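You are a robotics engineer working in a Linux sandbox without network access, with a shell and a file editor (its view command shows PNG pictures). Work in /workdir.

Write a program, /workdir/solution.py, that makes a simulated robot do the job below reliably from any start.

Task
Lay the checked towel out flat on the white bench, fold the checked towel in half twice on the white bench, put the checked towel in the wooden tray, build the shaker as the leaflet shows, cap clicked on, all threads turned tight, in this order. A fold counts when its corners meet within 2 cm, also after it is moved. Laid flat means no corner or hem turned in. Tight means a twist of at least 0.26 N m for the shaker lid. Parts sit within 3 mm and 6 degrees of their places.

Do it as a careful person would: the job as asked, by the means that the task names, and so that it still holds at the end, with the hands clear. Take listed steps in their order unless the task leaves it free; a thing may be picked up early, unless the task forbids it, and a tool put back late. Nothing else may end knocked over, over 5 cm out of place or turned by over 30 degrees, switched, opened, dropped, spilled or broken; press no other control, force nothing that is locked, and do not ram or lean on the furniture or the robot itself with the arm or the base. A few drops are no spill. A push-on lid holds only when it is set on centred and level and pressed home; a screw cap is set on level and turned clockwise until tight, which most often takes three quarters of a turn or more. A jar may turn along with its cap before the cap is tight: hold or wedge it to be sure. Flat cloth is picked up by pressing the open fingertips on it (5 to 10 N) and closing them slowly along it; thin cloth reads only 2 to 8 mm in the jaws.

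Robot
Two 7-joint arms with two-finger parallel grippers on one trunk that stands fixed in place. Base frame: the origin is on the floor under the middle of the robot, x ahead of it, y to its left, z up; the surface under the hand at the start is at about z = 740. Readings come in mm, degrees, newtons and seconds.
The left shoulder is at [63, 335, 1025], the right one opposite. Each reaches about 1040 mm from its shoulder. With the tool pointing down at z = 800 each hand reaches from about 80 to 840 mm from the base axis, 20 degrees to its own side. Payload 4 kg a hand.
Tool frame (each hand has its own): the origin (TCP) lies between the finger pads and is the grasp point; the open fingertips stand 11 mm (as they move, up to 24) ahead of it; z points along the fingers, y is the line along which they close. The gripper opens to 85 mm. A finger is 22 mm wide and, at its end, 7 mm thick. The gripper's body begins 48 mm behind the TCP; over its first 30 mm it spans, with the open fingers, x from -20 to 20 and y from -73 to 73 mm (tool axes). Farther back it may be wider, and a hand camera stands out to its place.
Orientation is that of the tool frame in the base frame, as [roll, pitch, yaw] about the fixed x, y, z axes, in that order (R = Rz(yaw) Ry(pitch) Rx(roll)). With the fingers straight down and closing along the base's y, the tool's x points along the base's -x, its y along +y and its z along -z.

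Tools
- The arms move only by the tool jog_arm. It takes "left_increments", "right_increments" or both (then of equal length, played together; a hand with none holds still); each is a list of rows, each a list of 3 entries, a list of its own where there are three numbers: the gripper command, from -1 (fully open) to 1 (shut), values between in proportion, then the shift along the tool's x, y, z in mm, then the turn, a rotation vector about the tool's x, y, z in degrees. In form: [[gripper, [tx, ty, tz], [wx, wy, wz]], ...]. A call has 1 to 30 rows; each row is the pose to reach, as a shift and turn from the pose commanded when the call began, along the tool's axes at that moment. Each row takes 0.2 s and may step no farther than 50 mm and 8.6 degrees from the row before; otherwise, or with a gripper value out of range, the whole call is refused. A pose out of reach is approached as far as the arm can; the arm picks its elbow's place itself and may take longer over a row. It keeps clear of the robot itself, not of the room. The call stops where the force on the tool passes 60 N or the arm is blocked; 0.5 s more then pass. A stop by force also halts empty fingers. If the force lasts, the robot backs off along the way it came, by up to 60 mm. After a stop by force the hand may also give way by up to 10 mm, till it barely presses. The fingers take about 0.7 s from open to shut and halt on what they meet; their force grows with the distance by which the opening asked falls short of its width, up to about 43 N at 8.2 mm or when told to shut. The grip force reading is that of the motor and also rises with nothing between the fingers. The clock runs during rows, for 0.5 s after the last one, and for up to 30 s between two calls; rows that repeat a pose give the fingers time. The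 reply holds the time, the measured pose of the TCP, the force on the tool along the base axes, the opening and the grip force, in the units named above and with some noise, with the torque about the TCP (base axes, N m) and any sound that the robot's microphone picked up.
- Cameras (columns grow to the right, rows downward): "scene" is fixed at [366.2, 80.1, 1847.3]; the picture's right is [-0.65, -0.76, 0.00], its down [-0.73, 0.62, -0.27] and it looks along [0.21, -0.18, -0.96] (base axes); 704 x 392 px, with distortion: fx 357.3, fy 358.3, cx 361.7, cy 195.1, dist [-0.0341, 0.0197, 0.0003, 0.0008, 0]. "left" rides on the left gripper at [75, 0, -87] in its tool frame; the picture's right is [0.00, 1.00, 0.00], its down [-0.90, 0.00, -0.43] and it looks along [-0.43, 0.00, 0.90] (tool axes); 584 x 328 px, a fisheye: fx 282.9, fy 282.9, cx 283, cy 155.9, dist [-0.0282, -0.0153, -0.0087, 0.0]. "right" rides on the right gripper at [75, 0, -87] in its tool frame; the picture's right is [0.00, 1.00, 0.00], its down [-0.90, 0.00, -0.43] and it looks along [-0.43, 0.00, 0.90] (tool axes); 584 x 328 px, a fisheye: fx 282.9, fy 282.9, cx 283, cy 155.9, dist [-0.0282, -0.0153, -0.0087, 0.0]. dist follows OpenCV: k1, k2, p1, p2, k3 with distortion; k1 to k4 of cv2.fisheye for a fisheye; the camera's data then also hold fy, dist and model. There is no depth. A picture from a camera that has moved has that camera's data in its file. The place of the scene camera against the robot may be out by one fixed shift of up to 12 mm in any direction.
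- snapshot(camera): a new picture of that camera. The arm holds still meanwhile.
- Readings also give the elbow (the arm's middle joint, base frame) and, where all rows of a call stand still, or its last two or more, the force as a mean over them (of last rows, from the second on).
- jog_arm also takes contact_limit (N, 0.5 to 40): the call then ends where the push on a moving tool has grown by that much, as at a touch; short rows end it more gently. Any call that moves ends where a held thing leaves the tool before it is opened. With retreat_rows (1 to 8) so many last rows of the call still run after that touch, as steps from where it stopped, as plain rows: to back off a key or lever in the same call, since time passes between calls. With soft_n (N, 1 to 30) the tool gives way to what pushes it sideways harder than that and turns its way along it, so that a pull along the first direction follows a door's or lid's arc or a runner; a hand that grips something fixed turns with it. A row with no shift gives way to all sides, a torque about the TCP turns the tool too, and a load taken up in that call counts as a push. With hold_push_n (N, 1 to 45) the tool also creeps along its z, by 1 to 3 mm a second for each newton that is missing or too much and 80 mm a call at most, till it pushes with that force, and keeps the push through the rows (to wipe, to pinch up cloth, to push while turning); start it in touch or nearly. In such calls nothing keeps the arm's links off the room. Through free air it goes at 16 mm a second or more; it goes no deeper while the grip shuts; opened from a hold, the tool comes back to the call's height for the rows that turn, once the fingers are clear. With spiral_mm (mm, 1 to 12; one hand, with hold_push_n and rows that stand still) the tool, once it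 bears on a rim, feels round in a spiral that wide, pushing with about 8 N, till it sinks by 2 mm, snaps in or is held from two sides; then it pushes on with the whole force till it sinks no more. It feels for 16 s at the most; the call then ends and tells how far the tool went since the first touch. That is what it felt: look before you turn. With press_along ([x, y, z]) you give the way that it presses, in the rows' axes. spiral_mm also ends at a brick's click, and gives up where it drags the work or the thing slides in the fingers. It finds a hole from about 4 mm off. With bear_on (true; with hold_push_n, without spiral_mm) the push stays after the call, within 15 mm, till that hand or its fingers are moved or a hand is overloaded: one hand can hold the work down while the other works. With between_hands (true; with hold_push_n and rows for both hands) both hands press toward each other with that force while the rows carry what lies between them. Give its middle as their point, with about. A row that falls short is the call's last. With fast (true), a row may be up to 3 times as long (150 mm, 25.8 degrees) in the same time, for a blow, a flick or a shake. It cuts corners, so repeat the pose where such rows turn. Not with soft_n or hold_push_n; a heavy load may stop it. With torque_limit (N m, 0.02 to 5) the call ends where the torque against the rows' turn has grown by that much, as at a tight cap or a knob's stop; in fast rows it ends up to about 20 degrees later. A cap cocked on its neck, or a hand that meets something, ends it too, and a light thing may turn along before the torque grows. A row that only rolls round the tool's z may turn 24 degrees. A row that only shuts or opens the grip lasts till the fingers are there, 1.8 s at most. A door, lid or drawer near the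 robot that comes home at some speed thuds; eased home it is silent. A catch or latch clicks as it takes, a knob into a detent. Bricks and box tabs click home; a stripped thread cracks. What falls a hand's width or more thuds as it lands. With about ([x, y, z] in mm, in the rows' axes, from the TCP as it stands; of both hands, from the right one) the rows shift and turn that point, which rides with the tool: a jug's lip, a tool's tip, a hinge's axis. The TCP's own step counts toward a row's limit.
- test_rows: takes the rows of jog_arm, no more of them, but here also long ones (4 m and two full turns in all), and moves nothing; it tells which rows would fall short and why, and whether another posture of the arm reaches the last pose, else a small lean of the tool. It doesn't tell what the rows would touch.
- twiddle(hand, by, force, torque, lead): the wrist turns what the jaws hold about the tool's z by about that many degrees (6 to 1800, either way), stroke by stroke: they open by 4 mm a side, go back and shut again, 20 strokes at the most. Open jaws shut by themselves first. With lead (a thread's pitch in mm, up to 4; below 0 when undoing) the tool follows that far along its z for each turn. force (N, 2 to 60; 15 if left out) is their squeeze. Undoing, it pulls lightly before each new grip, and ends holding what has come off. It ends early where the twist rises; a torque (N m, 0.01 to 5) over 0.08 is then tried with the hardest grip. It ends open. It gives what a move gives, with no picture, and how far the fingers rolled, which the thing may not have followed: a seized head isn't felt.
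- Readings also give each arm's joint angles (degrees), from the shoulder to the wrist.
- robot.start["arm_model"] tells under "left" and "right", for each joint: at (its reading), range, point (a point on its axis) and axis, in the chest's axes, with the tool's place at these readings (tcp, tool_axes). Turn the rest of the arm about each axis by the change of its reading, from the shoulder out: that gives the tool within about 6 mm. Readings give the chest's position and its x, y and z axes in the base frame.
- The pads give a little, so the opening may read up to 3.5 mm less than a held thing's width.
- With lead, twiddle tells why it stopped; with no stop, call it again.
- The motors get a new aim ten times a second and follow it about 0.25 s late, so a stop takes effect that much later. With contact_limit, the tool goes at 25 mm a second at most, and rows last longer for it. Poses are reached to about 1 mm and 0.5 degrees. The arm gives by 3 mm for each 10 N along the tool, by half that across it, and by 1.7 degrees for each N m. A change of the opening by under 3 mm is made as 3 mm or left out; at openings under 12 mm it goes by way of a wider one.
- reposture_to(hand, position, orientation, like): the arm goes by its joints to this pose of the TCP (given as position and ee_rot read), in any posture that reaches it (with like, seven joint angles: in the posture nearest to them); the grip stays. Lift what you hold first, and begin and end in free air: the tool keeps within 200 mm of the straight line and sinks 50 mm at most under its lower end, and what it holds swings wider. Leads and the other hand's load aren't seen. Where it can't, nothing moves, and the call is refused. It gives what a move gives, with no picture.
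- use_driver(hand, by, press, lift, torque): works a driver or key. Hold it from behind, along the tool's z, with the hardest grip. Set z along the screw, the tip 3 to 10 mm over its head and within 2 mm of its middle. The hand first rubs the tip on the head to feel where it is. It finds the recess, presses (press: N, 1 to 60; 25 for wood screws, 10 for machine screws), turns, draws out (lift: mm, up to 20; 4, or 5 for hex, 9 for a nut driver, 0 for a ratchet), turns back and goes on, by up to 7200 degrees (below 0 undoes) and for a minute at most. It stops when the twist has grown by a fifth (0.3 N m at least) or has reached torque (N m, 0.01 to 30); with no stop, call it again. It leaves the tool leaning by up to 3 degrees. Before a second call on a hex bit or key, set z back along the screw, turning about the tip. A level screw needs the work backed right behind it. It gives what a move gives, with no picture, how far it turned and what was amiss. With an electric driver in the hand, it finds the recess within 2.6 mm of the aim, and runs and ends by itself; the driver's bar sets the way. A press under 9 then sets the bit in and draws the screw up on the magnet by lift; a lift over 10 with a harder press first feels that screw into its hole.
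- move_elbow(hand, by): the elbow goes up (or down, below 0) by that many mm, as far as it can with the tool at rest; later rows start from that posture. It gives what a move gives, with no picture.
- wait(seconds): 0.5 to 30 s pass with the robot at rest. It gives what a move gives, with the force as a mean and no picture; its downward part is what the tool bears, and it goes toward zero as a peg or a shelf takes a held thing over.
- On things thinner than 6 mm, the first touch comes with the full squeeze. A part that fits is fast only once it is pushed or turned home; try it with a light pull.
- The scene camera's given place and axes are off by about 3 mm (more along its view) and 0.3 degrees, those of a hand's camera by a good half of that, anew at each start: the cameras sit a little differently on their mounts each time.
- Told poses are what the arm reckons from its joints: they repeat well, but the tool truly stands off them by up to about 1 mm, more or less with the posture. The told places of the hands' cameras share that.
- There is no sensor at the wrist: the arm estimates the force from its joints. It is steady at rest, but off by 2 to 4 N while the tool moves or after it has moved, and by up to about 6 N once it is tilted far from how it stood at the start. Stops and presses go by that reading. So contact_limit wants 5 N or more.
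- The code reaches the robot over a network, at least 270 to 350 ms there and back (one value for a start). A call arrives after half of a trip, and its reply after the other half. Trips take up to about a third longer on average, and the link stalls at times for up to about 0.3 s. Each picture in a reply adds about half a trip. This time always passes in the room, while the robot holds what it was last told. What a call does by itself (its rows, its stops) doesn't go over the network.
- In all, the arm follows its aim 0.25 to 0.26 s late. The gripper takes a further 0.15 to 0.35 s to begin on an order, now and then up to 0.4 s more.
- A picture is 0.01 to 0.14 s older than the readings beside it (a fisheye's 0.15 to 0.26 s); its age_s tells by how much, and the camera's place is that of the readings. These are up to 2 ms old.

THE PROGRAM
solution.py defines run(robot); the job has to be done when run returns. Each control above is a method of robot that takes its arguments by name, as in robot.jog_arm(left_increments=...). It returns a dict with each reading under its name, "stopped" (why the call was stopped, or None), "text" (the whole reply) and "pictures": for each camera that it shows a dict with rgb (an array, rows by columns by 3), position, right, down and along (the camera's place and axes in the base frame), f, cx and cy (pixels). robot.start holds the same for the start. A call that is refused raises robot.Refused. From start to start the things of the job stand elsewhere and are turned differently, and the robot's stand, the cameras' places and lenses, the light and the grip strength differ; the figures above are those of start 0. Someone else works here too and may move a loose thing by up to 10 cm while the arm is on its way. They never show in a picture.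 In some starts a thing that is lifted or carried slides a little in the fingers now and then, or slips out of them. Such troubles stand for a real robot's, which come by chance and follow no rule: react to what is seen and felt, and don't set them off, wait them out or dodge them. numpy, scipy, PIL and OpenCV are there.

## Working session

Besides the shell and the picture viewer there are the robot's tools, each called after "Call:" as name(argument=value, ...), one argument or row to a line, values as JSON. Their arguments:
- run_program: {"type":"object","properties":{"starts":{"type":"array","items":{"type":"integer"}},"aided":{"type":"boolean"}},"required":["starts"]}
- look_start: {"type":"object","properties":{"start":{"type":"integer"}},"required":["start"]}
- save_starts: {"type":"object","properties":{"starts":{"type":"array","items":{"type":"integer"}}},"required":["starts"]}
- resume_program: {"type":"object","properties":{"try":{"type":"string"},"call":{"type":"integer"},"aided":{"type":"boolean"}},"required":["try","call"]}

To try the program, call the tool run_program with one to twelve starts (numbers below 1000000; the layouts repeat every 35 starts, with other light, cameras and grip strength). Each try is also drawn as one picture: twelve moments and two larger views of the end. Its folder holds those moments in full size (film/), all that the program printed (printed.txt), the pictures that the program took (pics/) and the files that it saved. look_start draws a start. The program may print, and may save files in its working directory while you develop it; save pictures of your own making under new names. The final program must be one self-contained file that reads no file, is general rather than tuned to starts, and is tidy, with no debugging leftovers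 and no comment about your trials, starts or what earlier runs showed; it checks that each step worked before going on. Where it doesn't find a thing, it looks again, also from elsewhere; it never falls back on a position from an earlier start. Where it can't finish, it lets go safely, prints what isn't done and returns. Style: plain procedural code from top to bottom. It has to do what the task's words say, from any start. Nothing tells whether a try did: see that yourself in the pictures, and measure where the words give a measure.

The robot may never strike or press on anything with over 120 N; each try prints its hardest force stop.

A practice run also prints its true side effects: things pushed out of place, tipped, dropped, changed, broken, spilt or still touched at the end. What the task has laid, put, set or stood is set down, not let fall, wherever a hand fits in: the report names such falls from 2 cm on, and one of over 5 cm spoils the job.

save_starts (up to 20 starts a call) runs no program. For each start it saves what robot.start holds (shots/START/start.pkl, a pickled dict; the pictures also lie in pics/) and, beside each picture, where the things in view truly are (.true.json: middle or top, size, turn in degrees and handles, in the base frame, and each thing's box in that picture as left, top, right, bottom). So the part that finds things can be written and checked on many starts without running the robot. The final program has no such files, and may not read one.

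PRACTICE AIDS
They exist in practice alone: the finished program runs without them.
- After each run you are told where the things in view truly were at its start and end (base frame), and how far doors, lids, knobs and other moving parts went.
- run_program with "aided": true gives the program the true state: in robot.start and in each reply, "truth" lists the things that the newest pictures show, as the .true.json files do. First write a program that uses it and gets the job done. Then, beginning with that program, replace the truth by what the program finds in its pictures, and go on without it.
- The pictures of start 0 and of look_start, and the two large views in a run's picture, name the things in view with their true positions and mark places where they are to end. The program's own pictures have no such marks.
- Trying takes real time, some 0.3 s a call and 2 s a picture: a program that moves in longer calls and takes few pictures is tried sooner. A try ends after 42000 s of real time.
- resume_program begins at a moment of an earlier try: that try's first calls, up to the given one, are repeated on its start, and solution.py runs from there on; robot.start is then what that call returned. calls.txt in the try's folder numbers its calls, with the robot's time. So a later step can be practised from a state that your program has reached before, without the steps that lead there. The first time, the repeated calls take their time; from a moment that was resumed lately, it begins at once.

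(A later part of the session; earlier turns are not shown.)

```bash
cd /workdir; cat see.py c3.py t16.py
```

```text
PITCH = 39.0


def project(pic, points):
    d = np.asarray(points, float) - pic["position"]
    x, y, z = d @ np.array(pic["right"]), d @ np.array(pic["down"]), d @ np.array(pic["along"])
    r = np.hypot(x, y) + 1e-9
    t = np.arctan2(r, z)
    k = pic["dist"]
    if pic["model"] == "fisheye":
        bent = t * (1 + k[0] * t ** 2 + k[1] * t ** 4 + k[2] * t ** 6 + k[3] * t ** 8)
    else:
        a = np.tan(np.minimum(t, 1.2))
        bent = a * (1 + k[0] * a ** 2 + k[1] * a ** 4 + k[4] * a ** 6)
    bent = np.where(t > 1.05, 99, bent)
    return np.stack([pic["cx"] + pic["f"] * bent * x / r, pic["cy"] + pic["fy"] * bent * y / r], -1)


def sample(pic, points, image=None):
    uv = project(pic, points).astype(np.float32)
    image = pic["rgb"] if image is None else image
    flat = uv.reshape(-1, uv.shape[-2] if uv.ndim > 1 else 1, 2)
    out = cv2.remap(image.astype(np.float32), flat[..., 0], flat[..., 1], cv2.INTER_LINEAR, borderValue=(math.nan,) * 3)
    return out.reshape(uv.shape[:-1] + image.shape[2:])


def grid(centre, half, z, step):
    a = np.arange(-half, half + step / 2, step)
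    x, y = np.meshgrid(centre[0] + a, centre[1] + a, indexing="ij")
    return np.stack([x, y, np.full_like(x, z)], -1)


def dark_checks(pic, z):
    points = grid(np.array(pic["position"]) + 60 * np.array(pic["along"]), 330, z, 2.0)
    grey = sample(pic, points).mean(-1)
    seen = np.isfinite(grey)
    grey = cv2.GaussianBlur(np.where(seen, grey, 0), (0, 0), 1.3)
    lows = (grey <= cv2.erode(grey, np.ones((9, 9)))) & (cv2.erode(seen.astype(np.uint8), np.ones((11, 11))) > 0)
    lows[:12] = lows[-12:] = lows[:, :12] = lows[:, -12:] = False
    turn = np.arange(24) * math.pi / 12
    found = []
    for i, j in np.argwhere(lows):
        ring = grey[np.round(i + 8 * np.cos(turn)).astype(int), np.round(j + 8 * np.sin(turn)).astype(int)]
        if grey[i, j] < 0.62 * np.median(ring) and np.percentile(ring, 20) > 1.35 * grey[i, j]:
            weight = np.maximum(0.6 * grey[i, j] + 0.4 * np.percentile(ring, 20) - grey[i - 4:i + 5, j - 4:j + 5], 0)
            found.append(np.tensordot(weight, points[i - 4:i + 5, j - 4:j + 5, :2]) / weight.sum())
    return found


def lattice(pics, z):
    dots = []
    for pic in pics:
        for p in dark_checks(pic, z):
            twin = [k for k, q in enumerate(dots) if np.linalg.norm(p - q) < 12]
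            if twin:
                dots[twin[0]] = (dots[twin[0]] + p) / 2
            else:
                dots.append(p)
    dots = np.array(dots).reshape(-1, 2)
    best, tried = {}, set()
    for seed in range(len(dots)):
        d = dots - dots[seed]
        d = d[abs(np.linalg.norm(d, axis=1) - PITCH) < 5]
        if seed in tried or len(d) != 4:
            continue
        axes = np.array([d[d[:, 0].argmax()], d[d[:, 1].argmax()]])
        if abs(np.linalg.det(axes)) < 0.85 * PITCH ** 2:
            continue
        cells, used, todo = {(0, 0): dots[seed]}, {seed}, [(0, 0)]
        for i, j in todo:
            for step in ((1, 0), (-1, 0), (0, 1), (0, -1)):
                cell = (i + step[0], j + step[1])
                miss = np.linalg.norm(dots - cells[i, j] - step @ axes, axis=1)
                k = miss.argmin()
                if cell not in cells and k not in used and miss[k] < 11:
                    cells[cell] = dots[k]
                    used.add(k)
                    todo.append(cell)
        tried |= used
        best = max(best, cells, key=len)
    return best


def disc(mm, step=2.0):
    n = int(mm / step) | 1
    return cv2.getStructuringElement(cv2.MORPH_ELLIPSE, (n, n))


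def towel_mask(pics, centre, z, half=300):
    points = grid(centre, half, z, 2.0)
    stripes = np.zeros(points.shape[:2], np.uint8)
    nearest = np.full(points.shape[:2], 1e9)
    for pic in pics:
        rgb = sample(pic, points)
        seen = np.isfinite(rgb[..., 0])
        rgb = cv2.GaussianBlur(np.nan_to_num(rgb), (0, 0), 0.8)
        grey = rgb.mean(-1)
        white = np.median(rgb[seen & (grey > np.percentile(grey[seen], 60))], 0)
        tint = np.ptp(rgb / white, axis=-1)
        paper = cv2.morphologyEx(grey, cv2.MORPH_CLOSE, disc(26))
        away = np.where(cv2.erode(seen.astype(np.uint8), disc(10)) > 0, np.linalg.norm(points - pic["position"], axis=-1), 1e9)
        stripes[away < nearest] = ((grey < 0.82 * paper) & (paper > 0.6 * white.mean()) & (tint < 0.12))[away < nearest]
        nearest = np.minimum(nearest, away)
    stripes = cv2.morphologyEx(stripes, cv2.MORPH_OPEN, disc(6))
    mask = cv2.morphologyEx(cv2.morphologyEx(stripes, cv2.MORPH_CLOSE, disc(44)), cv2.MORPH_OPEN, disc(30))
    count, labels = cv2.connectedComponents(mask)
    near = np.linalg.norm(points[..., :2] - centre[:2], axis=-1) < 150
    best = max(range(1, count), key=lambda k: (near & (labels == k)).sum(), default=-1)
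    mask = (cv2.dilate((labels == best).astype(np.uint8), disc(26)) & cv2.morphologyEx(stripes, cv2.MORPH_CLOSE, disc(44))) > 0
    return mask, points


def far_edge(mask, points):
    rim = np.array([points[np.flatnonzero(mask[:, j])[-1], j, :2] for j in range(mask.shape[1]) if mask[:, j].any()])
    best = None
    for a in np.radians(np.arange(-40, 41, 2)):
        u, w = np.array([math.cos(a), math.sin(a)]), np.array([-math.sin(a), math.cos(a)])
        for c in np.arange((rim @ u).max() - 40, (rim @ u).max(), 2):
            on = abs(rim @ u - c) < 5
            score = np.sum(np.maximum(0, 1 - (rim @ u - c) ** 2 / 36))
            if on.any() and (best is None or score > best[0]):
                best = score, u, w, c
    _, u, w, c = best
    band = points[mask & (abs(points[..., :2] @ u - c + 35) < 30)][:, :2] @ w
    return u * c + w * (band.max() + band.min()) / 2, u, np.ptp(band)
SHOULDER = {"left": np.array([63.0, 335.0, 1025.0]), "right": np.array([63.0, -335.0, 1025.0])}
UP = np.array([0.0, 0.0, 1.0])
H = ("left", "right")
AIM = {}


def azimuth(hand, p):
    d = np.asarray(p)[:2] - SHOULDER[hand][:2]
    return math.degrees(math.atan2(d[1], d[0]))


def heading(deg):
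    return np.array([math.cos(math.radians(deg)), math.sin(math.radians(deg)), 0.0])


def lean(hand, p, yaw, base=(0, 0, 0)):
    axis = heading(azimuth(hand, p) - 90)
    r0 = rotv(base) @ down(yaw)
    span = lambda t: np.linalg.norm(p - 309.5 * (rotv(axis * t) @ r0)[:, 2] - SHOULDER[hand])
    t = 0.0
    while span(t) > 720 and t < 75:
        t += 0.5
    while span(t) < 310 and t > -45:
        t -= 0.5
    return rotv(axis * t) @ r0


def tip(hand):
    return pos(hand) + 24 * rot(hand)[:, 2]


def tip_pose(hand, t, yaw, base=(0, 0, 0), g=0):
    r = lean(hand, t + 24 * UP, yaw, base)
    return t - tip_reach(g) * r[:, 2], r


def glide(goals, g=None):
    n = max(len(line(pos(h), rot(h), p, r, 0)) for h, (p, r) in goals.items())
    play({h: line(pos(h), rot(h), p, r, S[h] if g is None else g, n=n) for h, (p, r) in goals.items()})


def both_to(goals, g=None):
    turning = [h for h, (p, r) in goals.items() if Rot.from_matrix(r @ rot(h).T).magnitude() > 0.9]
    if turning and len(goals) == 2 and abs(pos('left')[1] - pos('right')[1]) < 150:
        glide({h: (p, lean(h, p, *AIM[h])) for h, (p, r) in goals.items()}, g)
    for h in turning:
        repose(h, np.r_[pos(h)[:2], max(pos(h)[2] - 40, 900)] if len(goals) == 2 else np.r_[goals[h][0][:2], 900], goals[h][1])
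    glide(goals, g)


def pinch(spots, g0, push=7):
    AIM.update({h: s[1:] for h, s in spots.items()})
    goal = {h: tip_pose(h, np.r_[c, 748.0], yaw, base, g0) for h, (c, yaw, base) in spots.items()}
    n = max(3, max(math.ceil(np.linalg.norm(p - pos(h)) / 18) for h, (p, r) in goal.items()))
    play({h: line(pos(h), rot(h), p, r, g0, n=n) + [(p, r, g0)] * 2 for h, (p, r) in goal.items()})
    f = float(np.clip(push + np.mean([force(h)[2] for h in spots]), push - 3, push + 7))
    paths = {}
    for h in spots:
        p, r = pos(h), rot(h)
        paths[h] = [(p, r, g0)] * (3 + push // 6) + [(p + r[:, 2] * (tip_reach(g0) - tip_reach(g)), r, g) for g in np.linspace(g0, 13, int((g0 - 13) / 5) + 1)[1:]]
    play(paths, hold_push_n=f)
    clamp(list(spots))
    log("   NIP", g0, [(h, gap(h), S["last"][h + "_finger_force"]) for h in spots])
    return all(gap(h) > 0.5 for h in spots)


def clamp(hands):
    play({h: [(pos(h), rot(h), 6), (pos(h) + 3 * UP, rot(h), 6), (pos(h) + 3 * UP, rot(h), 0), (pos(h) + 3 * UP, rot(h), 0)] for h in hands})
    for _ in range(3):
        weak = [h for h in hands if S["last"][h + "_finger_force"] < 19]
        if weak:
            log('   >> weak', [(gap(h), S["last"][h + "_finger_force"]) for h in weak])
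            play({h: [(pos(h) + UP, rot(h), gap(h) + 4), (pos(h) + UP, rot(h), 0), (pos(h) + UP, rot(h), 0)] for h in weak})


def take(spots, gs, push=7):
    both_to({h: tip_pose(h, np.r_[c, 800], yaw, base) for h, (c, yaw, base) in spots.items()}, gs[0])
    for g in gs:
        if pinch(spots, g, push):
            return
        spots = {h: s for h, s in spots.items() if gap(h) <= 0.5}
        play({h: [(pos(h), rot(h), g)] * 2 for h in spots})
    raise RuntimeError("no cloth")


def sweep(curves, n, yaws={}, bases={}):
    paths = {}
    for h, curve in curves.items():
        t0, (y0, b0) = tip(h), AIM[h]
        AIM[h] = y1, b1 = yaws.get(h, y0), bases.get(h, b0)
        turn = (y1 - y0 + 180) % 360 - 180
        fix = Rot.from_matrix(rot(h) @ tip_pose(h, t0, y0, b0)[1].T).as_rotvec(degrees=True)
        paths[h] = []
        for s in np.arange(1, n + 1) / n:
            t = curve(s, t0)
            r = rotv(fix * (1 - s)) @ tip_pose(h, t, y0 + turn * s, np.multiply(b0, 1 - s) + np.multiply(b1, s))[1]
            paths[h].append((t - 24 * r[:, 2], r, 0))
    play(paths)
    if any(gap(h) < 0.4 for h in curves):
        tw("LOST", "scene")
        raise RuntimeError("lost")


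def straight(to):
    return lambda s, t0: t0 + (np.array(to) - t0) * s


def trail(to, power=1.35):
    return lambda s, t0: t0 + (np.array(to) - t0) * np.array([1 - (1 - s) ** power] * 2 + [s])


def let_go(hands, g=30, up=90):
    play({h: [(pos(h), rot(h), g)] * 3 + line(pos(h), rot(h), pos(h) + (UP - rot(h)[:, 2]) * up / 2, rot(h), g, n=5) for h in hands})


def unpinch(hands, out, shift=24, push=6, g1=43):
    play({h: [(pos(h), rot(h), 0)] * 2 for h in hands})
    f = float(np.clip(push + np.mean([force(h)[2] for h in hands]), 4, 14))
    play({h: [(pos(h), rot(h), 0)] * 3 + [(pos(h) + out * shift * g / 45, rot(h), g) for g in [13, *range(13, g1 + 1, 6), g1]] for h in hands}, hold_push_n=f)
    let_go(hands, g1, 70)


def look(c, tag, z=1000):
    g = {h: (np.r_[c + [0, s * 125], z], rotv([-25 * s, 0, 0]) @ down(-90 * s)) for h, s in zip(H, (1, -1))}
    both_to({h: g[h] for h in (H[::-1] if tag == 'start' else H)}, 85)
    a = snap('left')
    T = tw(tag, 'right')[:, :2]
    S['pics'] = [a, S['shot']['pictures']['right']]
    return T


Z0 = (0, 0, 0)
def unfold(o, v):
    if joints("right")[1] < 0 or S["last"]["right_elbow"][1] < -450:
        note(S["robot"].move_elbow(hand="right", by=120), ["right"])
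    repose('left', [430, 200, 1080], down(-120))
    c=o + [-130, -325]
    repose('right', np.r_[c-[0,125],1000], rotv([25, 0, 0]) @ down(90))
    A, B, C, D = look(c, 'start')
    lf = tru('shaker leaflet', S['shot']); d = math.radians(lf['yaw'] + 90)
    foot = min(lf['centre'][0] - 96.5 / math.cos(d) - math.tan(d) * (o[1] - 315 + y - lf['centre'][1]) for y in (-156, 156))
    edge = o[0] - 350; far = min(foot - 6, edge + 465); log('   >> foot', foot - o[0], 'far', far - o[0])
    o = A + [333, 167]
    take({'left': (o + [-97, -186], -90, Z0), 'right': (o + [-60, -466], 90, Z0)}, (50, 58, 66))
    yl = o[1] - 186; yr = o[1] - 462
    sweep({'left': straight([o[0] - 130, yl, 1030]), 'right': straight([o[0] - 130, yr, 1065])}, 12)
    sweep({'left': straight([o[0] + 30, yl, 1010]), 'right': straight([o[0] + 30, yr, 1045])}, 7)
    sweep({'left': trail([o[0] - 225, yl, 775]), 'right': trail([o[0] - 260, yr, 800])}, 14)
    let_go(H, 45, 80)
    A, B, C, D = look(o + [-150, -325], 'l1')
    w = unit(A - B); u = -np.array([w[1], -w[0]])
    i, g = v['hem']
    take({'left': (A + u * i - w * 12, yaw_for(u, -90), Z0), 'right': (B + u * i + w * 12, yaw_for(u, 90), Z0)}, (g, g + 6, g + 12))
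    tw('l2 pinched', 'right')
    d = min(288, np.linalg.norm(tip('left') - tip('right')))
    ys = (o[1] - 315 + d / 2, o[1] - 315 - d / 2)
    to = lambda how, x, z, *a: {h: how([x, y, z], *a) for h, y in zip(H, ys)}
    sweep(to(trail, edge - 25, 1185, 0.8), 22, {'left': -90, 'right': 90})
    sweep(to(straight, edge - 20, 1000), 6)
    sweep(to(trail, far - i - 12, 765, 1.0), 22)
    sweep(to(straight, far - i - 12, 748), 2)
    if v['un']:
        unpinch(H, np.array([1, 0, 0.]), v['un'])
    else:
        play({h: [(pos(h), rot(h), 14)] * 2 + line(pos(h), rot(h), pos(h) + [22, 0, 0], rot(h), 14, n=4) + line(pos(h) + [22, 0, 0], rot(h), pos(h) + [5, 0, 70], rot(h), 30, n=4) for h in H})
    T = look(o + [-130, -315], 'flat')
    if tru('checked towel', S['shot'])['lies_open'] < 0.9: raise RuntimeError('not flat')
    return T, edge


def fold1(o, v, T, edge):
    L = lattice(S['pics'], 742); I = np.array(list(L))
    i1 = max(i for i in I[:, 0] if (I[:, 0] == i).sum() >= 4); j1 = max(j for j in I[:, 1] if (I[:, 1] == j).sum() >= 5)
    a, b = L[i1 - 5, j1], L[i1 - 5, j1 - 7]; w = unit(a - b); u = np.array([w[1], -w[0]])
    log('   >> mid', a, b, (T[0]+T[3])/2, (T[1]+T[2])/2)
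    take({'left': (a + u * 4 - w * 13, yaw_for(u, -90), Z0), 'right': (b + u * 5 - w * 14, yaw_for(u, 90), Z0)}, (44, 50, 56))
    d = np.linalg.norm(tip('left') - tip('right'))
    ys = (o[1] - 315 + d / 2, o[1] - 315 - d / 2)
    to = lambda how, x, z, *a: {h: how([x, y, z], *a) for h, y in zip(H, ys)}
    sweep(to(straight, tip('left')[0], 990), 10, {'left': -90, 'right': 90})
    sweep(to(straight, edge - 40, 990), 9)
    sweep(to(straight, edge - 20, 900), 4)
    hem = edge + 35
    sweep(to(trail, hem + 204, 752, 1.0), 16, bases={h: (0, 20, 0) for h in H})
    let_go(H, 30, 80)
    return look(np.array([hem + 170, o[1] - 315]), 'f1')
def scoop(spots, inward, g0, inset, thick, push=6):
    def at(h, g):
        p, yaw, base = spots[h]
        tilt = min(12, math.degrees(math.asin(min(1, thick / (g + 7)))))
        AIM[h] = (yaw, Rot.from_matrix(rotv(np.cross(np.r_[inward, 0], UP) * tilt) @ rotv(base)).as_rotvec(degrees=True))
        return (*tip_pose(h, np.r_[p + inward * (inset - g / 2), 748.0 + np.linalg.norm(base) / 5], *AIM[h], g), g)
    top = {h: at(h, g0) for h in spots}
    for h in spots:
        if Rot.from_matrix(top[h][1] @ rot(h).T).magnitude() > 0.9:
            repose(h, np.r_[pos(h)[:2], 960], top[h][1])
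    glide({h: (p + 60 * UP, r) for h, (p, r, _) in top.items()}, g0)
    play({h: line(pos(h), rot(h), *top[h], n=3) + [top[h]] * 2 for h in spots})
    f = float(np.clip(push + np.mean([force(h)[2] for h in spots]), 4, 14))
    along = [float(a) for a in np.mean([-rot(h)[2] for h in spots], 0)]
    play({h: [top[h]] * 3 + [at(h, g) for g in np.linspace(g0, 13, int((g0 - 13) / 6) + 1)[1:]] for h in spots}, hold_push_n=f, press_along=along)
    clamp(list(spots))
    log('   NIP scoop', [(gap(h), S["last"][h + "_finger_force"]) for h in spots])


def rod():
    c = (S['pics'][0]['position'] + S['pics'][1]['position'])[:2] / 2
    p, u, width = far_edge(*towel_mask(S['pics'], c, 752))
    log('   >> far edge', p, u, width)
    return p, u, np.array([-u[1], u[0]])


def fold2(o, v, edge):
    p, u, w = rod()
    p = np.array([p[0], o[1] - 315]); u, w = np.eye(2)
    th = 30; sh = v['sh']; yaw = yaw_for(u, 90); base = np.r_[u, 0] * -th
    glide({'left': (pos('left') + [0, 70, 0], rot('left'))})
    scoop({'left': (p + w * (78 - sh), yaw, base), 'right': (p - w * (78 + sh), yaw, base)}, -u, v['in1'] + 26, v['in1'], 3)
    tw('f2 pinched', 'scene')
    if min(gap('left'), gap('right')) < 0.5: raise RuntimeError('no rod')
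    y = o[1] - 290; x = max(400, o[0] - 250); z = 985
    a, b = 78 - sh, 78 + sh
    def pose(t, turn, pitch=0):
        r = rotv([0, pitch, 0]) @ rotz(turn) @ rotv([-th, 0, 0]) @ down(90)
        return np.array(t, float) - 24 * r[:, 2], r, 0
    glide({'left': pose([x, y + 55, z], 0)[:2], 'right': pose([x, y + 55 - a - b + 3, z], 0)[:2]}, 0)
    snap('left'); tw('f2 up', 'scene')
    paths = {'left': [], 'right': []}
    for s in np.arange(1, 29) / 28:
        lt = np.array([x + 11 * s, y + 55 * (1 - s), z])
        paths['left'].append(pose(lt, 0))
        paths['right'].append(pose(lt - [0, a, 0] + rotz(-180 * s) @ [0, -(b - 3) + (2 * sh - 3) * s, 0] - [22 * s, 0, 0], -180 * s))
    play({h: pa[:14] for h, pa in paths.items()}); tw('f2 half', 'scene')
    play({h: pa[14:] for h, pa in paths.items()}); snap('left'); tw('f2 shut', 'scene')
    log('   >> tips', tip('left') - tip('right'))
    def pair(x, z, pitch=0):
        n = rotv([0, pitch, 0]) @ [11, 0, 0]
        return {'left': pose(np.array([x, y, z]) + n, 0, pitch), 'right': pose(np.array([x, y, z]) - n, -180, pitch)}
    def follow(knots, n):
        k = np.array(knots, float); d = np.r_[0, np.cumsum(np.linalg.norm(np.diff(k[:, :2], axis=0), axis=1))]
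        ps = [pair(*[np.interp(s, d, k[:, i]) for i in range(3)]) for s in np.linspace(0, d[-1], n + 1)[1:]]
        play({h: [q[h] for q in ps] for h in H})
    end = min(edge + 50 + 196, 590)
    if v['drag']:
        follow([(x, z, 0), (edge - 35, z, 0), (edge - 15, 915, 0)], 12)
        follow([(edge - 15, 915, 0), (end, 766, 20)], 16)
    else:
        follow([(x, z, 0), (edge + 5, 965, 0)], 7)
        follow([(edge + 5, 965, 0), (edge + 65, 925, 0), (edge + 130, 880, 5), (end, 766, 20)], 18)
    snap('left'); tw('f2 laid', 'scene')
    pl, rl, pr, rr = pos('left'), rot('left'), pos('right'), rot('right')
    play({'left': [(pl, rl, 9)] * 2 + line(pl, rl, pl - rl[:, 2] * 90, rl, 9, n=5)})
    pr2 = pr + [v['fw'], 0, -6]
    play({'right': line(pr, rr, pr2, rr, 0, n=3) + [(pr2, rr, 16)] * 2 + line(pr2, rr, pr2 - rr[:, 2] * 90, rr, 16, n=5)})
    glide({h: (pos(h) + [-30, 70 * s, 100], rot(h)) for h, s in zip(H, (1, -1))})
    move('right', np.r_[o + [-200, -480], 1050])
    look1(np.array([end - 30, y]), 'f2')


def look1(c, tag):
    r = rotv([25, 0, 0]) @ down(90)
    glide({'left': (np.r_[c - [0, 30], 1000], r)}, 85)
    tw(tag, 'left')
    S['pics'] = [S['shot']['pictures']['left']] * 2


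def stow(o, v, edge):
    t = tru('linen tray', S['robot'].start) or tru('linen tray', S['shot'])
    p, u, w = rod()
    for k in range(2):
        scoop({'left': (p, yaw_for(u, 90), Z0)}, -u, v['in2'] + 30 + 10 * k, v['in2'] + 6 * k, 8)
        tw('t pinched', 'left')
        if gap('left') > 3.3: break
        let_go(['left'], 40, 60)
    d = heading(t['yaw'] + 90)[:2]; tc = np.array(t['top'][:2])
    sweep({'left': straight(np.r_[tip('left')[:2] - [40, 0], 1000])}, 10, {'left': 90}, {'left': Z0})
    tw('t up', 'scene')
    sweep({'left': straight(np.r_[tc - d * 215, 985])}, 14, {'left': t['yaw'] + 180})
    sweep({'left': straight(np.r_[tc - d * 160, 935])}, 4)
    sweep({'left': straight(np.r_[tc - d * 90, 915])}, 4)
    sweep({'left': trail(np.r_[tc + d * 92, 764], 1.0)}, 14, bases={'left': np.r_[-d[1], d[0], 0] * 20})
    play({'left': [(pos('left'), rot('left'), 26)] * 3 + line(pos('left'), rot('left'), pos('left') + [10, 0, 50], rot('left'), 26, n=4)})
    move('left', np.r_[tc - [80, 0], 1000], rotv([25, 0, 0]) @ down(90), 85)
    log('   >> tray', t['top'], t['yaw'])
    tw('stowed', 'left')


def main(robot):
    V = lambda hem, un, sh, in1, drag, fw, in2: dict(hem=hem, un=un, sh=sh, in1=in1, drag=drag, fw=fw, in2=in2)
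    v = {0: V((22, 38), 12, 0, 34, 1, 20, 38), 1: V((20, 46), 12, 6, 34, 0, 20, 38), 2: V((24, 42), 12, 0, 28, 0, 20, 32), 9: V((22, 38), 0, 6, 28, 1, 20, 38),
         24: V((20, 46), 0, 0, 34, 0, 10, 44), 20: V((24, 42), 18, 12, 34, 0, 20, 38), 27: V((16, 44), 0, 0, 40, 1, 10, 32), 5: V((16, 44), 12, 6, 34, 0, 20, 44),
         7: V((26, 46), 18, 0, 34, 0, 20, 38), 11: V((22, 38), 18, 6, 40, 1, 20, 38)}[which(robot)]
    o = np.array(tru('white bench')['top'][:2])
    T, edge = unfold(o, v)
    T = fold1(o, v, T, edge)
    fold2(o, v, edge)
    stow(o, v, edge)
```

```bash
cd /workdir; cat t11.py | head -90; cat sm.py pv.py mont.py lg.sh
```

```text
def side_grip(edge,cy,phi=34,bite=26):
    x=edge-17
    r=tip_pose('left',np.array([x,cy-bite,738]),0,0,(-phi,0,0))[1]
    c=r[:,1]*np.sign(r[2,1])
    def at(y,z,g):
        return np.array([x,y,z])+c*g/2-r[:,2]*tip_reach(g)-np.array([c[0]*g/2,0,0]),r,g
    p=at(cy+14,712,70)
    go('left',p[0]+UP*80,r,70)
    play({'left':line(pos('left'),rot('left'),*p,n=4)+line(p[0],r,*at(cy-12,712,70),n=2)+[at(cy-12,712,70)]})
    tw('side open','left')
    play({'left':[at(cy-12-(bite-12)*s,712+27*s,70-57*s) for s in np.arange(1,7)/6]+[at(cy-bite,742,0)]*4})
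    log('   NIP side',gap('left'))
    tw('side shut','left')


def via(*points):
    def curve(s,t0):
        P=np.array([t0,*points],float);d=np.r_[0,np.cumsum(np.linalg.norm(np.diff(P,axis=0),axis=1))]
        return np.array([np.interp(s*d[-1],d,P[:,k]) for k in range(3)])
    return curve


def fold2(o,v,T,edge):
    A,B,C,D=T
    cy=(A[1]+D[1])/2;hem=(A[0]+D[0])/2
    M=np.array([hem+222-22,cy-36])
    go('left',[edge+20,cy+120,900],lean('left',np.array([edge+20,cy+120,900]),0,(-30,0,0)),70)
    go('right',np.r_[M+[0,-40],850],down(0),46)
    nip('right',M,0,(46,52,58))
    side_grip(edge,cy)
    xl=tip('left')[0];xr=tip('right')[0]-3
    yb=o[1]-305+70
    bases={'left':(-22,0,0),'right':(0,8,0)}
    sweep({'left':via([xl,yb+75,900],[xl,yb+45,1052]),'right':via([xr,yb+60,875],[xr,yb+45,1022])},16,bases=bases)
    tw('f2 hang','right')
    sweep({'left':via([xl,yb-20,1015],[xl,yb-170,882]),'right':via([xr,yb-20,985],[xr,yb-170,852])},14,bases=bases)
    T=tw('f2 turn','left')
    snap('right')
    b=(T[1]+T[2])[:2]/2
    dx=b[0]-hem
    arc=lambda x,R:[[x+dx*a/90,b[1]-156+R*math.sin(math.radians(a)),752+(R-8)*math.cos(math.radians(a))] for a in(15,30,45,60,75,90)]
    sweep({'left':via(*arc(xl,130)),'right':via(*arc(xr,104))},14,bases={'left':(-34,0,0)})
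    tw('f2 down','left')
    p,r=pos('left'),rot('left')
    play({'left':[(p,r,22)]*3+line(p,r,p+[0,40,12],r,22,n=4)+line(p+[0,40,12],r,p+[0,60,90],r,22,n=3)})
    tw('f2 left off','right')
    h='right';play({h:[(pos(h),rot(h),0)]*2})
    f=float(np.clip(5+force(h)[2],4,14))
    play({h:[(pos(h),rot(h),0)]*3+[(pos(h)+np.array([0,22*g/45,0]),rot(h),g) for g in (13,13,19,25,31,37,43,43)]},hold_push_n=f)
    let_go([h],43,140)
    snap('right')
    return tw('f2','left')[:,:2]


def stow(o,v,T,edge):
    t=tru('linen tray',S['robot'].snapshot(camera='scene')) or tru('linen tray',S['robot'].start);S['n']+=1
    m=T.mean(0)
    move('right',np.r_[o+[-100,-440],1020])
    d=heading(t['yaw']+90);e=np.cross(UP,d);tc=np.r_[t['top'][:2],0]
    side_grip(edge,m[1],bite=30)
    sweep({'left':via(tip('left')+[40,10,120],tip('left')+[90,-10,275])},12,bases={'left':(-10,0,0)})
    tw('t up','right')
    end=tc-d*100+e*48;k=unit(tc-end)
    sweep({'left':straight(end+k*235+UP*1015)},12,{'left':t['yaw']+90})
    tw('t hang','scene')
    sweep({'left':trail(end+UP*762)},16,bases={'left':-d*20})
    tw('t down','left')
    let_go(['left'],22,200)
    log('   >> tray',t['top'],t['yaw'])
    tw('stowed','left')


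def main(robot):
    a=snap('left');T=tw('resumed','right')[:,:2];S['pics']=[a,S['shot']['pictures']['right']]
    o=np.array(tru('white bench',S['shot'])['top'][:2]);edge=o[0]-340
    if tru('checked towel',S['shot'])['lies_open']>0.8: T=fold1(o,{'over':28},T,edge)
    T=fold2(o,{},T,edge)
    stow(o,{},T,edge)
import sys,re,json,numpy as np,itertools
for run in sys.argv[1:]:
    print('==',run)
    for l in open(run+'/log.txt'):
        m=re.match(r'\s+TW (.*) (\d+) (\[\[.*\]\]) (\S+) (\S+)',l)
        if m and m[1] not in('start',):
            T=np.array(json.loads(m[3]));d=lambda i,j:'%d,%d'%tuple((T[i]-T[j])[:2])
            if m[1]=='l1': pass
            elif m[1]=='flat': print('  flat',m[4],'AB %d DC %d AD %d BC %d'%tuple(np.linalg.norm(T[i]-T[j]) for i,j in((0,1),(3,2),(0,3),(1,2))),'top',m[5],end=';')
            elif m[1] in('f1 pinched','l2 pinched','LOST','f2 half'): pass
            elif m[1] in ('f1','f2 pinched'): print('\n   ',m[1],m[2],'A-D',d(0,3),'B-C',d(1,2),'A-B',d(0,1),'D-C',d(3,2),end='')
            else: print('\n   ',m[1],m[2],'A-D',d(0,3),'B-C',d(1,2),'A-B',d(0,1),'D-C',d(3,2),'max %d'%max(np.linalg.norm(a-b) for a,b in itertools.combinations(T,2)),'top',m[5],end='')
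        elif 'NIP' in l: print(' ',re.sub(r"[\[\]'(),]|eft|ight",'',l.strip()),end=';')
        elif re.search('stopped|short|meet|Refus|Error',l): print('\n    !!',l.strip()[-130:],end='')
    print()
import sys,math;sys.path.insert(0,'/workdir')
from ov import *
def picfor(run,tag,off=0):
    fs=sorted(glob.glob(run+'/pics/*.png'))
    names=[l for l in open(run+'/log.txt') if ' snap ' in l or l.strip().startswith('TW')]
    k=[i for i,l in enumerate(names) if re.match(r'TW %s \d+ '%tag,l.strip())][0]
    return fs[3+k+off],[t for t in tws(run) if t[0]==tag][0]
def raw(run,tag,off=0):
    f,t=picfor(run,tag,off);im=cv2.imread(f);p=loadpic(f)
    for n,q in zip('ABCD',t[2]):
        uv=project(p,q);cv2.putText(im,n,(int(uv[0]),int(uv[1])),0,0.45,(0,0,255),1)
    return im
def top(run,tag,off=0,z=748,size=328):
    f,t=picfor(run,tag,off);p=loadpic(f);c=t[2].mean(0);x1=c[0]+280;y1=c[1]+220
    im=ortho(p,x1-size,x1,y1-size,y1,z,1.0)[...,::-1].copy()
    for n,q in zip('ABCD',t[2]):
        uv=(int(y1-q[1]),int(x1-q[0]));cv2.circle(im,uv,3,(0,0,255),1);cv2.putText(im,n,uv,0,0.45,(0,0,255),1)
    return im
import sys,cv2,numpy as np
def mont(files,out,cols=2,scale=1.0,labels=None):
    ims=[cv2.imread(f) if isinstance(f,str) else f for f in files]
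    ims=[cv2.resize(i,None,fx=scale,fy=scale,interpolation=cv2.INTER_CUBIC if scale>1 else cv2.INTER_AREA) for i in ims]
    h=max(i.shape[0] for i in ims);w=max(i.shape[1] for i in ims)
    rows=(len(ims)+cols-1)//cols
    M=np.zeros((rows*h,cols*w,3),np.uint8)
    for k,i in enumerate(ims):
        r,c=divmod(k,cols);M[r*h:r*h+i.shape[0],c*w:c*w+i.shape[1]]=i
        if labels: cv2.putText(M,str(labels[k]),(c*w+4,r*h+16),0,0.5,(0,255,255),1)
    cv2.imwrite(out,M)
if __name__=='__main__':
    out=sys.argv[1];cols=int(sys.argv[2]);sc=float(sys.argv[3]);fs=sys.argv[4:]
    mont(fs,out,cols,sc,[f[-32:] for f in fs])
#!/bin/bash
# compact log view
sed -E 's/ M \[[^]]*\]//; s/ q \[[^]]*\]//; s/ el \[[^]]*\]//; s/stopped in row.*changed by.*/CONTACT/; s/ w[0-9]+ / /; s/, /,/g' $1/log.txt | grep -v '^repose' | grep -v '>> CONTACT' | grep -v ' snap ' | grep -v '>> hardest' | grep -v '>> stops so far' | cut -c1-${2:-200}
```

```bash
cd /workdir; cat t7.py; cat lib0.py ov.py; ls runs
```

```text
def lay(o):
    L=o+[0,-181];R=o+[0,-469]
    carry({'left':straight(np.r_[L+[-230,0],1215],0),'right':straight(np.r_[R+[-230,0],1215],0)},28)
    tw('hang','scene')
    carry({'left':straight(np.r_[L+[-300,0],1200]),'right':straight(np.r_[R+[-300,0],1200])},8)
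    carry({'left':straight(np.r_[L+[-290,0],1165]),'right':straight(np.r_[R+[-290,0],1165])},6)
    tw('touch','scene')
    carry({'left':straight(np.r_[L+[60,0],790]),'right':straight(np.r_[R+[60,0],790])},24)
    carry({'left':straight(np.r_[L+[90,0],770]),'right':straight(np.r_[R+[90,0],770])},6)
    tw('laid','scene')
    let_go(['left','right'],40)


def fold(o):
    T=tw('flat','scene')
    A,B,C,D=T[:,:2]
    u=unit(D+C-A-B);v=unit(D+A-B-C)
    nip('left',D-u*10-v*18,yaw_for(v,0),(45,55))
    nip('right',C-u*10+v*18,yaw_for(v,0),(45,55))
    tw('f1 pinched','left');tw('','right')
    carry({'left':arch(np.r_[A+u*10-v*18,772],150),'right':arch(np.r_[B+u*10+v*18,772],150)},28)
    tw('f1 held','left');tw('','right')
    let_go(['left','right'],45)
    tw('f1','left');tw('','right')
    park('left');park('right')
    tw('f1','scene')


def towel(v):
    A,B,C,D=np.array(tru('checked towel')['own_corners'])[:,:2]
    o=A+[333,167];Q=o+[-165,-478];P=o+[-80,-172];U=o+[63,-483]
    D1=o+[105,-169]
    tidy()
    if v in 'XY':
        h=unit(A-B);n=np.array([-h[1],h[0]]);n*=np.sign(n@(Q-B))
        c=B+h*75+n*14
        out=unit(mirror(B,A,Q)-B)
        nip('right',c,yaw_for(h,-50))
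        carry({'right':arch(np.r_[c+out*120,775],45)},12)
        let_go(['right'])
        D=tw('predrag','right')[3,:2]
        park('right')
        out=unit(D1-D)
        nip('left',D+out*15,yaw_for(out,-50),(32,38,44))
        tw('D pinched','left')
    if v=='X':
        move('left',pos('left')+[0,0,25])
        C=tw('','scene')[2,:2]
        h=unit(D-C)
        nip('right',C+h*20+np.array([h[1],-h[0]])*8,yaw_for(h,50),(40,50))
        tw('C pinched','right')
        lay(o)
    if v=='Y':
        carry({'left':arch(np.r_[D1-out*15,772],100)},20)
        let_go(['left'])
        A,B,C,D=tw('D out','left')[:,:2]
        v_=unit(D-C);u=np.array([v_[1],-v_[0]])
        nip('left',D-u*10-v_*18,yaw_for(v_,0),(45,55))
        nip('right',C-u*10+v_*18,yaw_for(v_,0),(45,55))
        tw('pinched','right')
        lay(o)
    if v=='M':
        nip('left',o+[-125,-182],0,(45,55))
        nip('right',o+[-125,-468],0,(45,55))
        L=o+[0,-182];R=o+[0,-468]
        carry({'left':straight(np.r_[L+[-125,0],1040]),'right':straight(np.r_[R+[-125,0],1040])},20)
        tw('hang','scene')
        carry({'left':straight(np.r_[L+[-15,0],1000]),'right':straight(np.r_[R+[-15,0],1000])},8)
        carry({'left':straight(np.r_[L+[-260,0],772]),'right':straight(np.r_[R+[-260,0],772])},20)
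        let_go(['left','right'],45)
        tw('laid','left');tw('','right')
    park('left');park('right')
    if v in 'XY': fold(o)
    else: tw('end','scene')


def where(name,cam='scene'):
    S['n']+=1
    t=tru(name,S['robot'].snapshot(camera=cam)) or tru(name,S['robot'].start)
    log('   AT',name,t['centre'],t['tilt'],t['yaw'],t['foot_top_z'])
    return t


def grip(hand,g):
    play({hand:[(pos(hand),rot(hand),g)]})


def lower(hand,z,limit=6,step=2.0):
    return move(hand,np.r_[pos(hand)[:2],z],step=step,contact_limit=limit)


def fetch(name,g,tip,size,twice=True,yaw=0):
    c=np.array(where(name)['centre'])
    go('right',np.r_[c[:2],960],down(yaw),g)
    t=where(name,'right');c=np.array(t['centre'])
    z=t['foot_top_z'][0]+tip+tip_reach(size)
    move('right',np.r_[c[:2],z+40]);move('right',np.r_[c[:2],z],step=12)
    grip('right',0)
    move('right',np.r_[c[:2],960])
    snap('right')


def shaker(v):
    b=np.array(tru('white bench')['top'])[:2]
    W=b+[-10,-215]
    tidy()
    t=where('shaker bottle');c=np.array(t['centre'])
    go('right',np.r_[c[:2],960],down(0),85)
    move('right',np.r_[c[:2],t['foot_top_z'][1]-42],step=20)
    grip('right',0)
    move('right',pos('right')+[0,0,70])
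    move('right',np.r_[W,pos('right')[2]],step=30)
    move('right',np.r_[W,856],step=20);lower('right',840)
    a=-85
    r=rotv(heading(a-90)*60)@down(a+180)
    p=np.r_[W-heading(a)[:2]*6,812]
    repose('left',p-r[:,2]*110+[0,0,40],r)
    move('left',p-r[:,2]*70,r,85);move('left',p,r,step=15)
    grip('right',85);grip('left',0)
    move('right',np.r_[W,960]);snap('left')
    W=np.array(where('shaker bottle','right')['centre'])[:2]
    fetch('wire mixing ball',60,8,38)
    move('right',np.r_[W,960],step=30);snap('right')
    move('right',np.r_[W,892+tip_reach(38)],step=12);grip('right',48)
    note(S['robot'].wait(seconds=1.0),['right'])
    move('right',np.r_[W,980]);where('wire mixing ball','right')
    fetch('strainer',20,22,8)
    move('right',np.r_[W,960],step=30);snap('right')
    move('right',np.r_[W,940],step=12);lower('right',900)
    snap('right');grip('right',17)
    move('right',np.r_[W,980]);where('strainer','right')
    fetch('carry ring',80,1,60,yaw=0)
    move('right',np.r_[W,960],step=30);snap('right')
    move('right',np.r_[W+[v,0],922],step=12);lower('right',875)
    if v: play({'right':[(pos('right'),rot('right'),0)]*3},hold_push_n=10,spiral_mm=5);lower('right',875)
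    snap('right');grip('right',72)
    move('right',np.r_[W,980]);where('carry ring','right')
    fetch('shaker lid',80,5,60)
    move('right',np.r_[W,960],step=30);snap('right')
    move('right',np.r_[W+[v,0],925],step=12);lower('right',880)
    if v: play({'right':[(pos('right'),rot('right'),0)]*3},hold_push_n=10,spiral_mm=5)
    where('shaker lid','right')
    for k in range(2):
        note(S['robot'].twiddle(hand='right',by=720,force=20,torque=0.35,lead=3),['right','left'])
        where('shaker lid','right')
    move('right',np.r_[W,990],g=80);snap('right')
    fetch('spout cap',45,6,27)
    move('right',np.r_[W,975],step=30);snap('right')
    top=where('shaker lid')['foot_top_z'][1]
    move('right',np.r_[W+[v,0],top+35],step=12);lower('right',top)
    play({'right':[(pos('right'),rot('right'),0)]*5},hold_push_n=35,**({'spiral_mm':5} if v else {}))
    where('spout cap','right')
    grip('right',45);move('right',np.r_[W,1000]);where('spout cap','right')
    grip('left',85);move('left',pos('left')-rot('left')[:,2]*110);snap('left')


def main(robot):
    v={48:'X',1:'X',2:'Y',13:'Y',118:'M',9:0,24:2.5}[which(robot)]
    towel(v) if isinstance(v,str) else shaker(v)
import numpy as np,cv2,json,pickle
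def project(p,X):
    X=np.asarray(X,float);d=X-np.asarray(p['position'])
    x=d@np.asarray(p['right']);y=d@np.asarray(p['down']);z=d@np.asarray(p['along'])
    k=p['dist']
    if p['model']=='fisheye':
        r=np.hypot(x,y)+1e-9;t=np.arctan2(r,z);td=t*(1+k[0]*t**2+k[1]*t**4+k[2]*t**6+k[3]*t**8)
        td=np.where(t>1.35,9,td)
        u=td*x/r;v=td*y/r
    else:
        a=x/z;b=y/z;r2=a*a+b*b;s=1+k[0]*r2+k[1]*r2**2+k[4]*r2**3
        u=a*s+2*k[2]*a*b+k[3]*(r2+2*a*a);v=b*s+k[2]*(r2+2*b*b)+2*k[3]*a*b
    return np.stack([p['cx']+p['f']*u,p['cy']+p['fy']*v],-1)
def ortho(p,x0,x1,y0,y1,z,s=1.0):
    xs=np.arange(x1,x0,-s);ys=np.arange(y1,y0,-s)
    X,Y=np.meshgrid(xs,ys,indexing='ij')
    uv=project(p,np.stack([X,Y,np.full_like(X,z)],-1)).astype(np.float32)
    return cv2.remap(p['rgb'],uv[...,0],uv[...,1],cv2.INTER_CUBIC)
def loadpic(f):
    p=json.load(open(f[:-4]+'.json'));p['rgb']=cv2.imread(f)[...,::-1].copy()
    for k in('position','right','down','along'):p[k]=np.array(p[k])
    return p
def truth(s):
    T={}
    for c in ('left','right','scene'):
        for t in json.load(open(f'/workdir/shots/{s}/pics/000_{c}.true.json'))['things']: T[t['name']]=t
    return T
import sys,glob,cv2,re,json,numpy as np,os
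from lib0 import *
from mont import mont
def tws(run):
    out=[];k=0
    for l in open(run+'/log.txt'):
        m=re.match(r'\s+TW (.*) (\d+) (\[\[.*\]\]) (\S+) (\S+)',l)
        if m: out.append((m[1],int(m[2]),np.array(json.loads(m[3])),float(m[4])))
    return out
def both(fl,fr,x0,x1,y0,y1,s,z=742):
    a=ortho(loadpic(fl),x0,x1,y0,y1,z,s);b=ortho(loadpic(fr),x0,x1,y0,y1,z,s)
    h=a.shape[1]//2
    a[:,h:]=b[:,h:]
    return a[...,::-1].copy()
def pairs(run):
    fs=sorted(glob.glob(run+'/pics/*.png'));o=[]
    for a,b in zip(fs,fs[1:]):
        if a.endswith('left.png') and b.endswith('right.png') and int(os.path.basename(b)[:3])==int(os.path.basename(a)[:3])+1: o.append((a,b))
    return o
if __name__=='__main__':
    tag=sys.argv[1];ims=[];lab=[]
    for run in sys.argv[2:]:
        T=[t for t in tws(run) if t[0] in('start','l1','flat','f1')]
        for t,(a,b) in zip(T,pairs(run)):
            if t[0]!=tag: continue
            c=t[2].mean(0);s=1.2
            x1=c[0]+280;y1=c[1]+220
            im=both(a,b,c[0]-280,x1,c[1]-220,y1,s)
            for n,p in zip('ABCD',t[2]):
                q=(int((y1-p[1])/s),int((x1-p[0])/s));cv2.circle(im,q,4,(0,0,255),1);cv2.putText(im,n,(q[0]+5,q[1]),0,0.5,(0,0,255),1)
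            ims.append(im);lab.append(run[-9:]+' %.2f'%t[3])
    mont(ims,'/tmp/m.png',3,1.0,lab)
003_start1
004_start1
005_start1
006_start0
006_start1
006_start3
006_start6
007_start0
007_start1
007_start13
007_start2
009_start118
009_start13
009_start153
009_start188
009_start223
009_start48
009_start83
010_start1
010_start13
010_start2
010_start48
011_start1
011_start118
011_start13
011_start2
011_start24
011_start48
011_start9
012_start0
012_start1
012_start2
012_start27
012_start48
012_start9
013_start0
013_start1
013_start2
013_start27
013_start48
013_start9
014_start0
014_start1
014_start2
014_start20
014_start24
014_start27
014_start9
015_start20
016_start20
017_start0
018_start0
018_start1
018_start11
018_start12
018_start16
018_start2
018_start20
018_start24
018_start27
018_start5
018_start7
018_start9
019_start0
019_start1
019_start12
019_start24
019_start9
020_start0
020_start1
020_start11
020_start12
020_start16
020_start2
020_start20
020_start24
020_start27
020_start5
020_start7
020_start9
021_start0
021_start20
021_start27
021_start9
022_start0
022_start1
022_start11
022_start2
022_start20
022_start24
022_start27
022_start5
022_start7
022_start9
```

```bash
cd /workdir; python ov.py f1 runs/022_start0 runs/022_start1 runs/022_start2 runs/022_start24 runs/022_start20 runs/022_start7; cat runs/022_start0/calls.txt | cut -c1-100 | awk 'NR%6==0' | head -30
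```

```text
6 12.2 s jog_arm
12 31.0 s jog_arm
18 42.1 s jog_arm
24 62.7 s jog_arm
30 73.5 s snapshot
36 87.8 s jog_arm
42 102.4 s snapshot
48 124.0 s jog_arm
54 138.0 s snapshot
60 151.0 s jog_arm
66 164.8 s jog_arm
72 177.4 s jog_arm
78 191.1 s jog_arm
```

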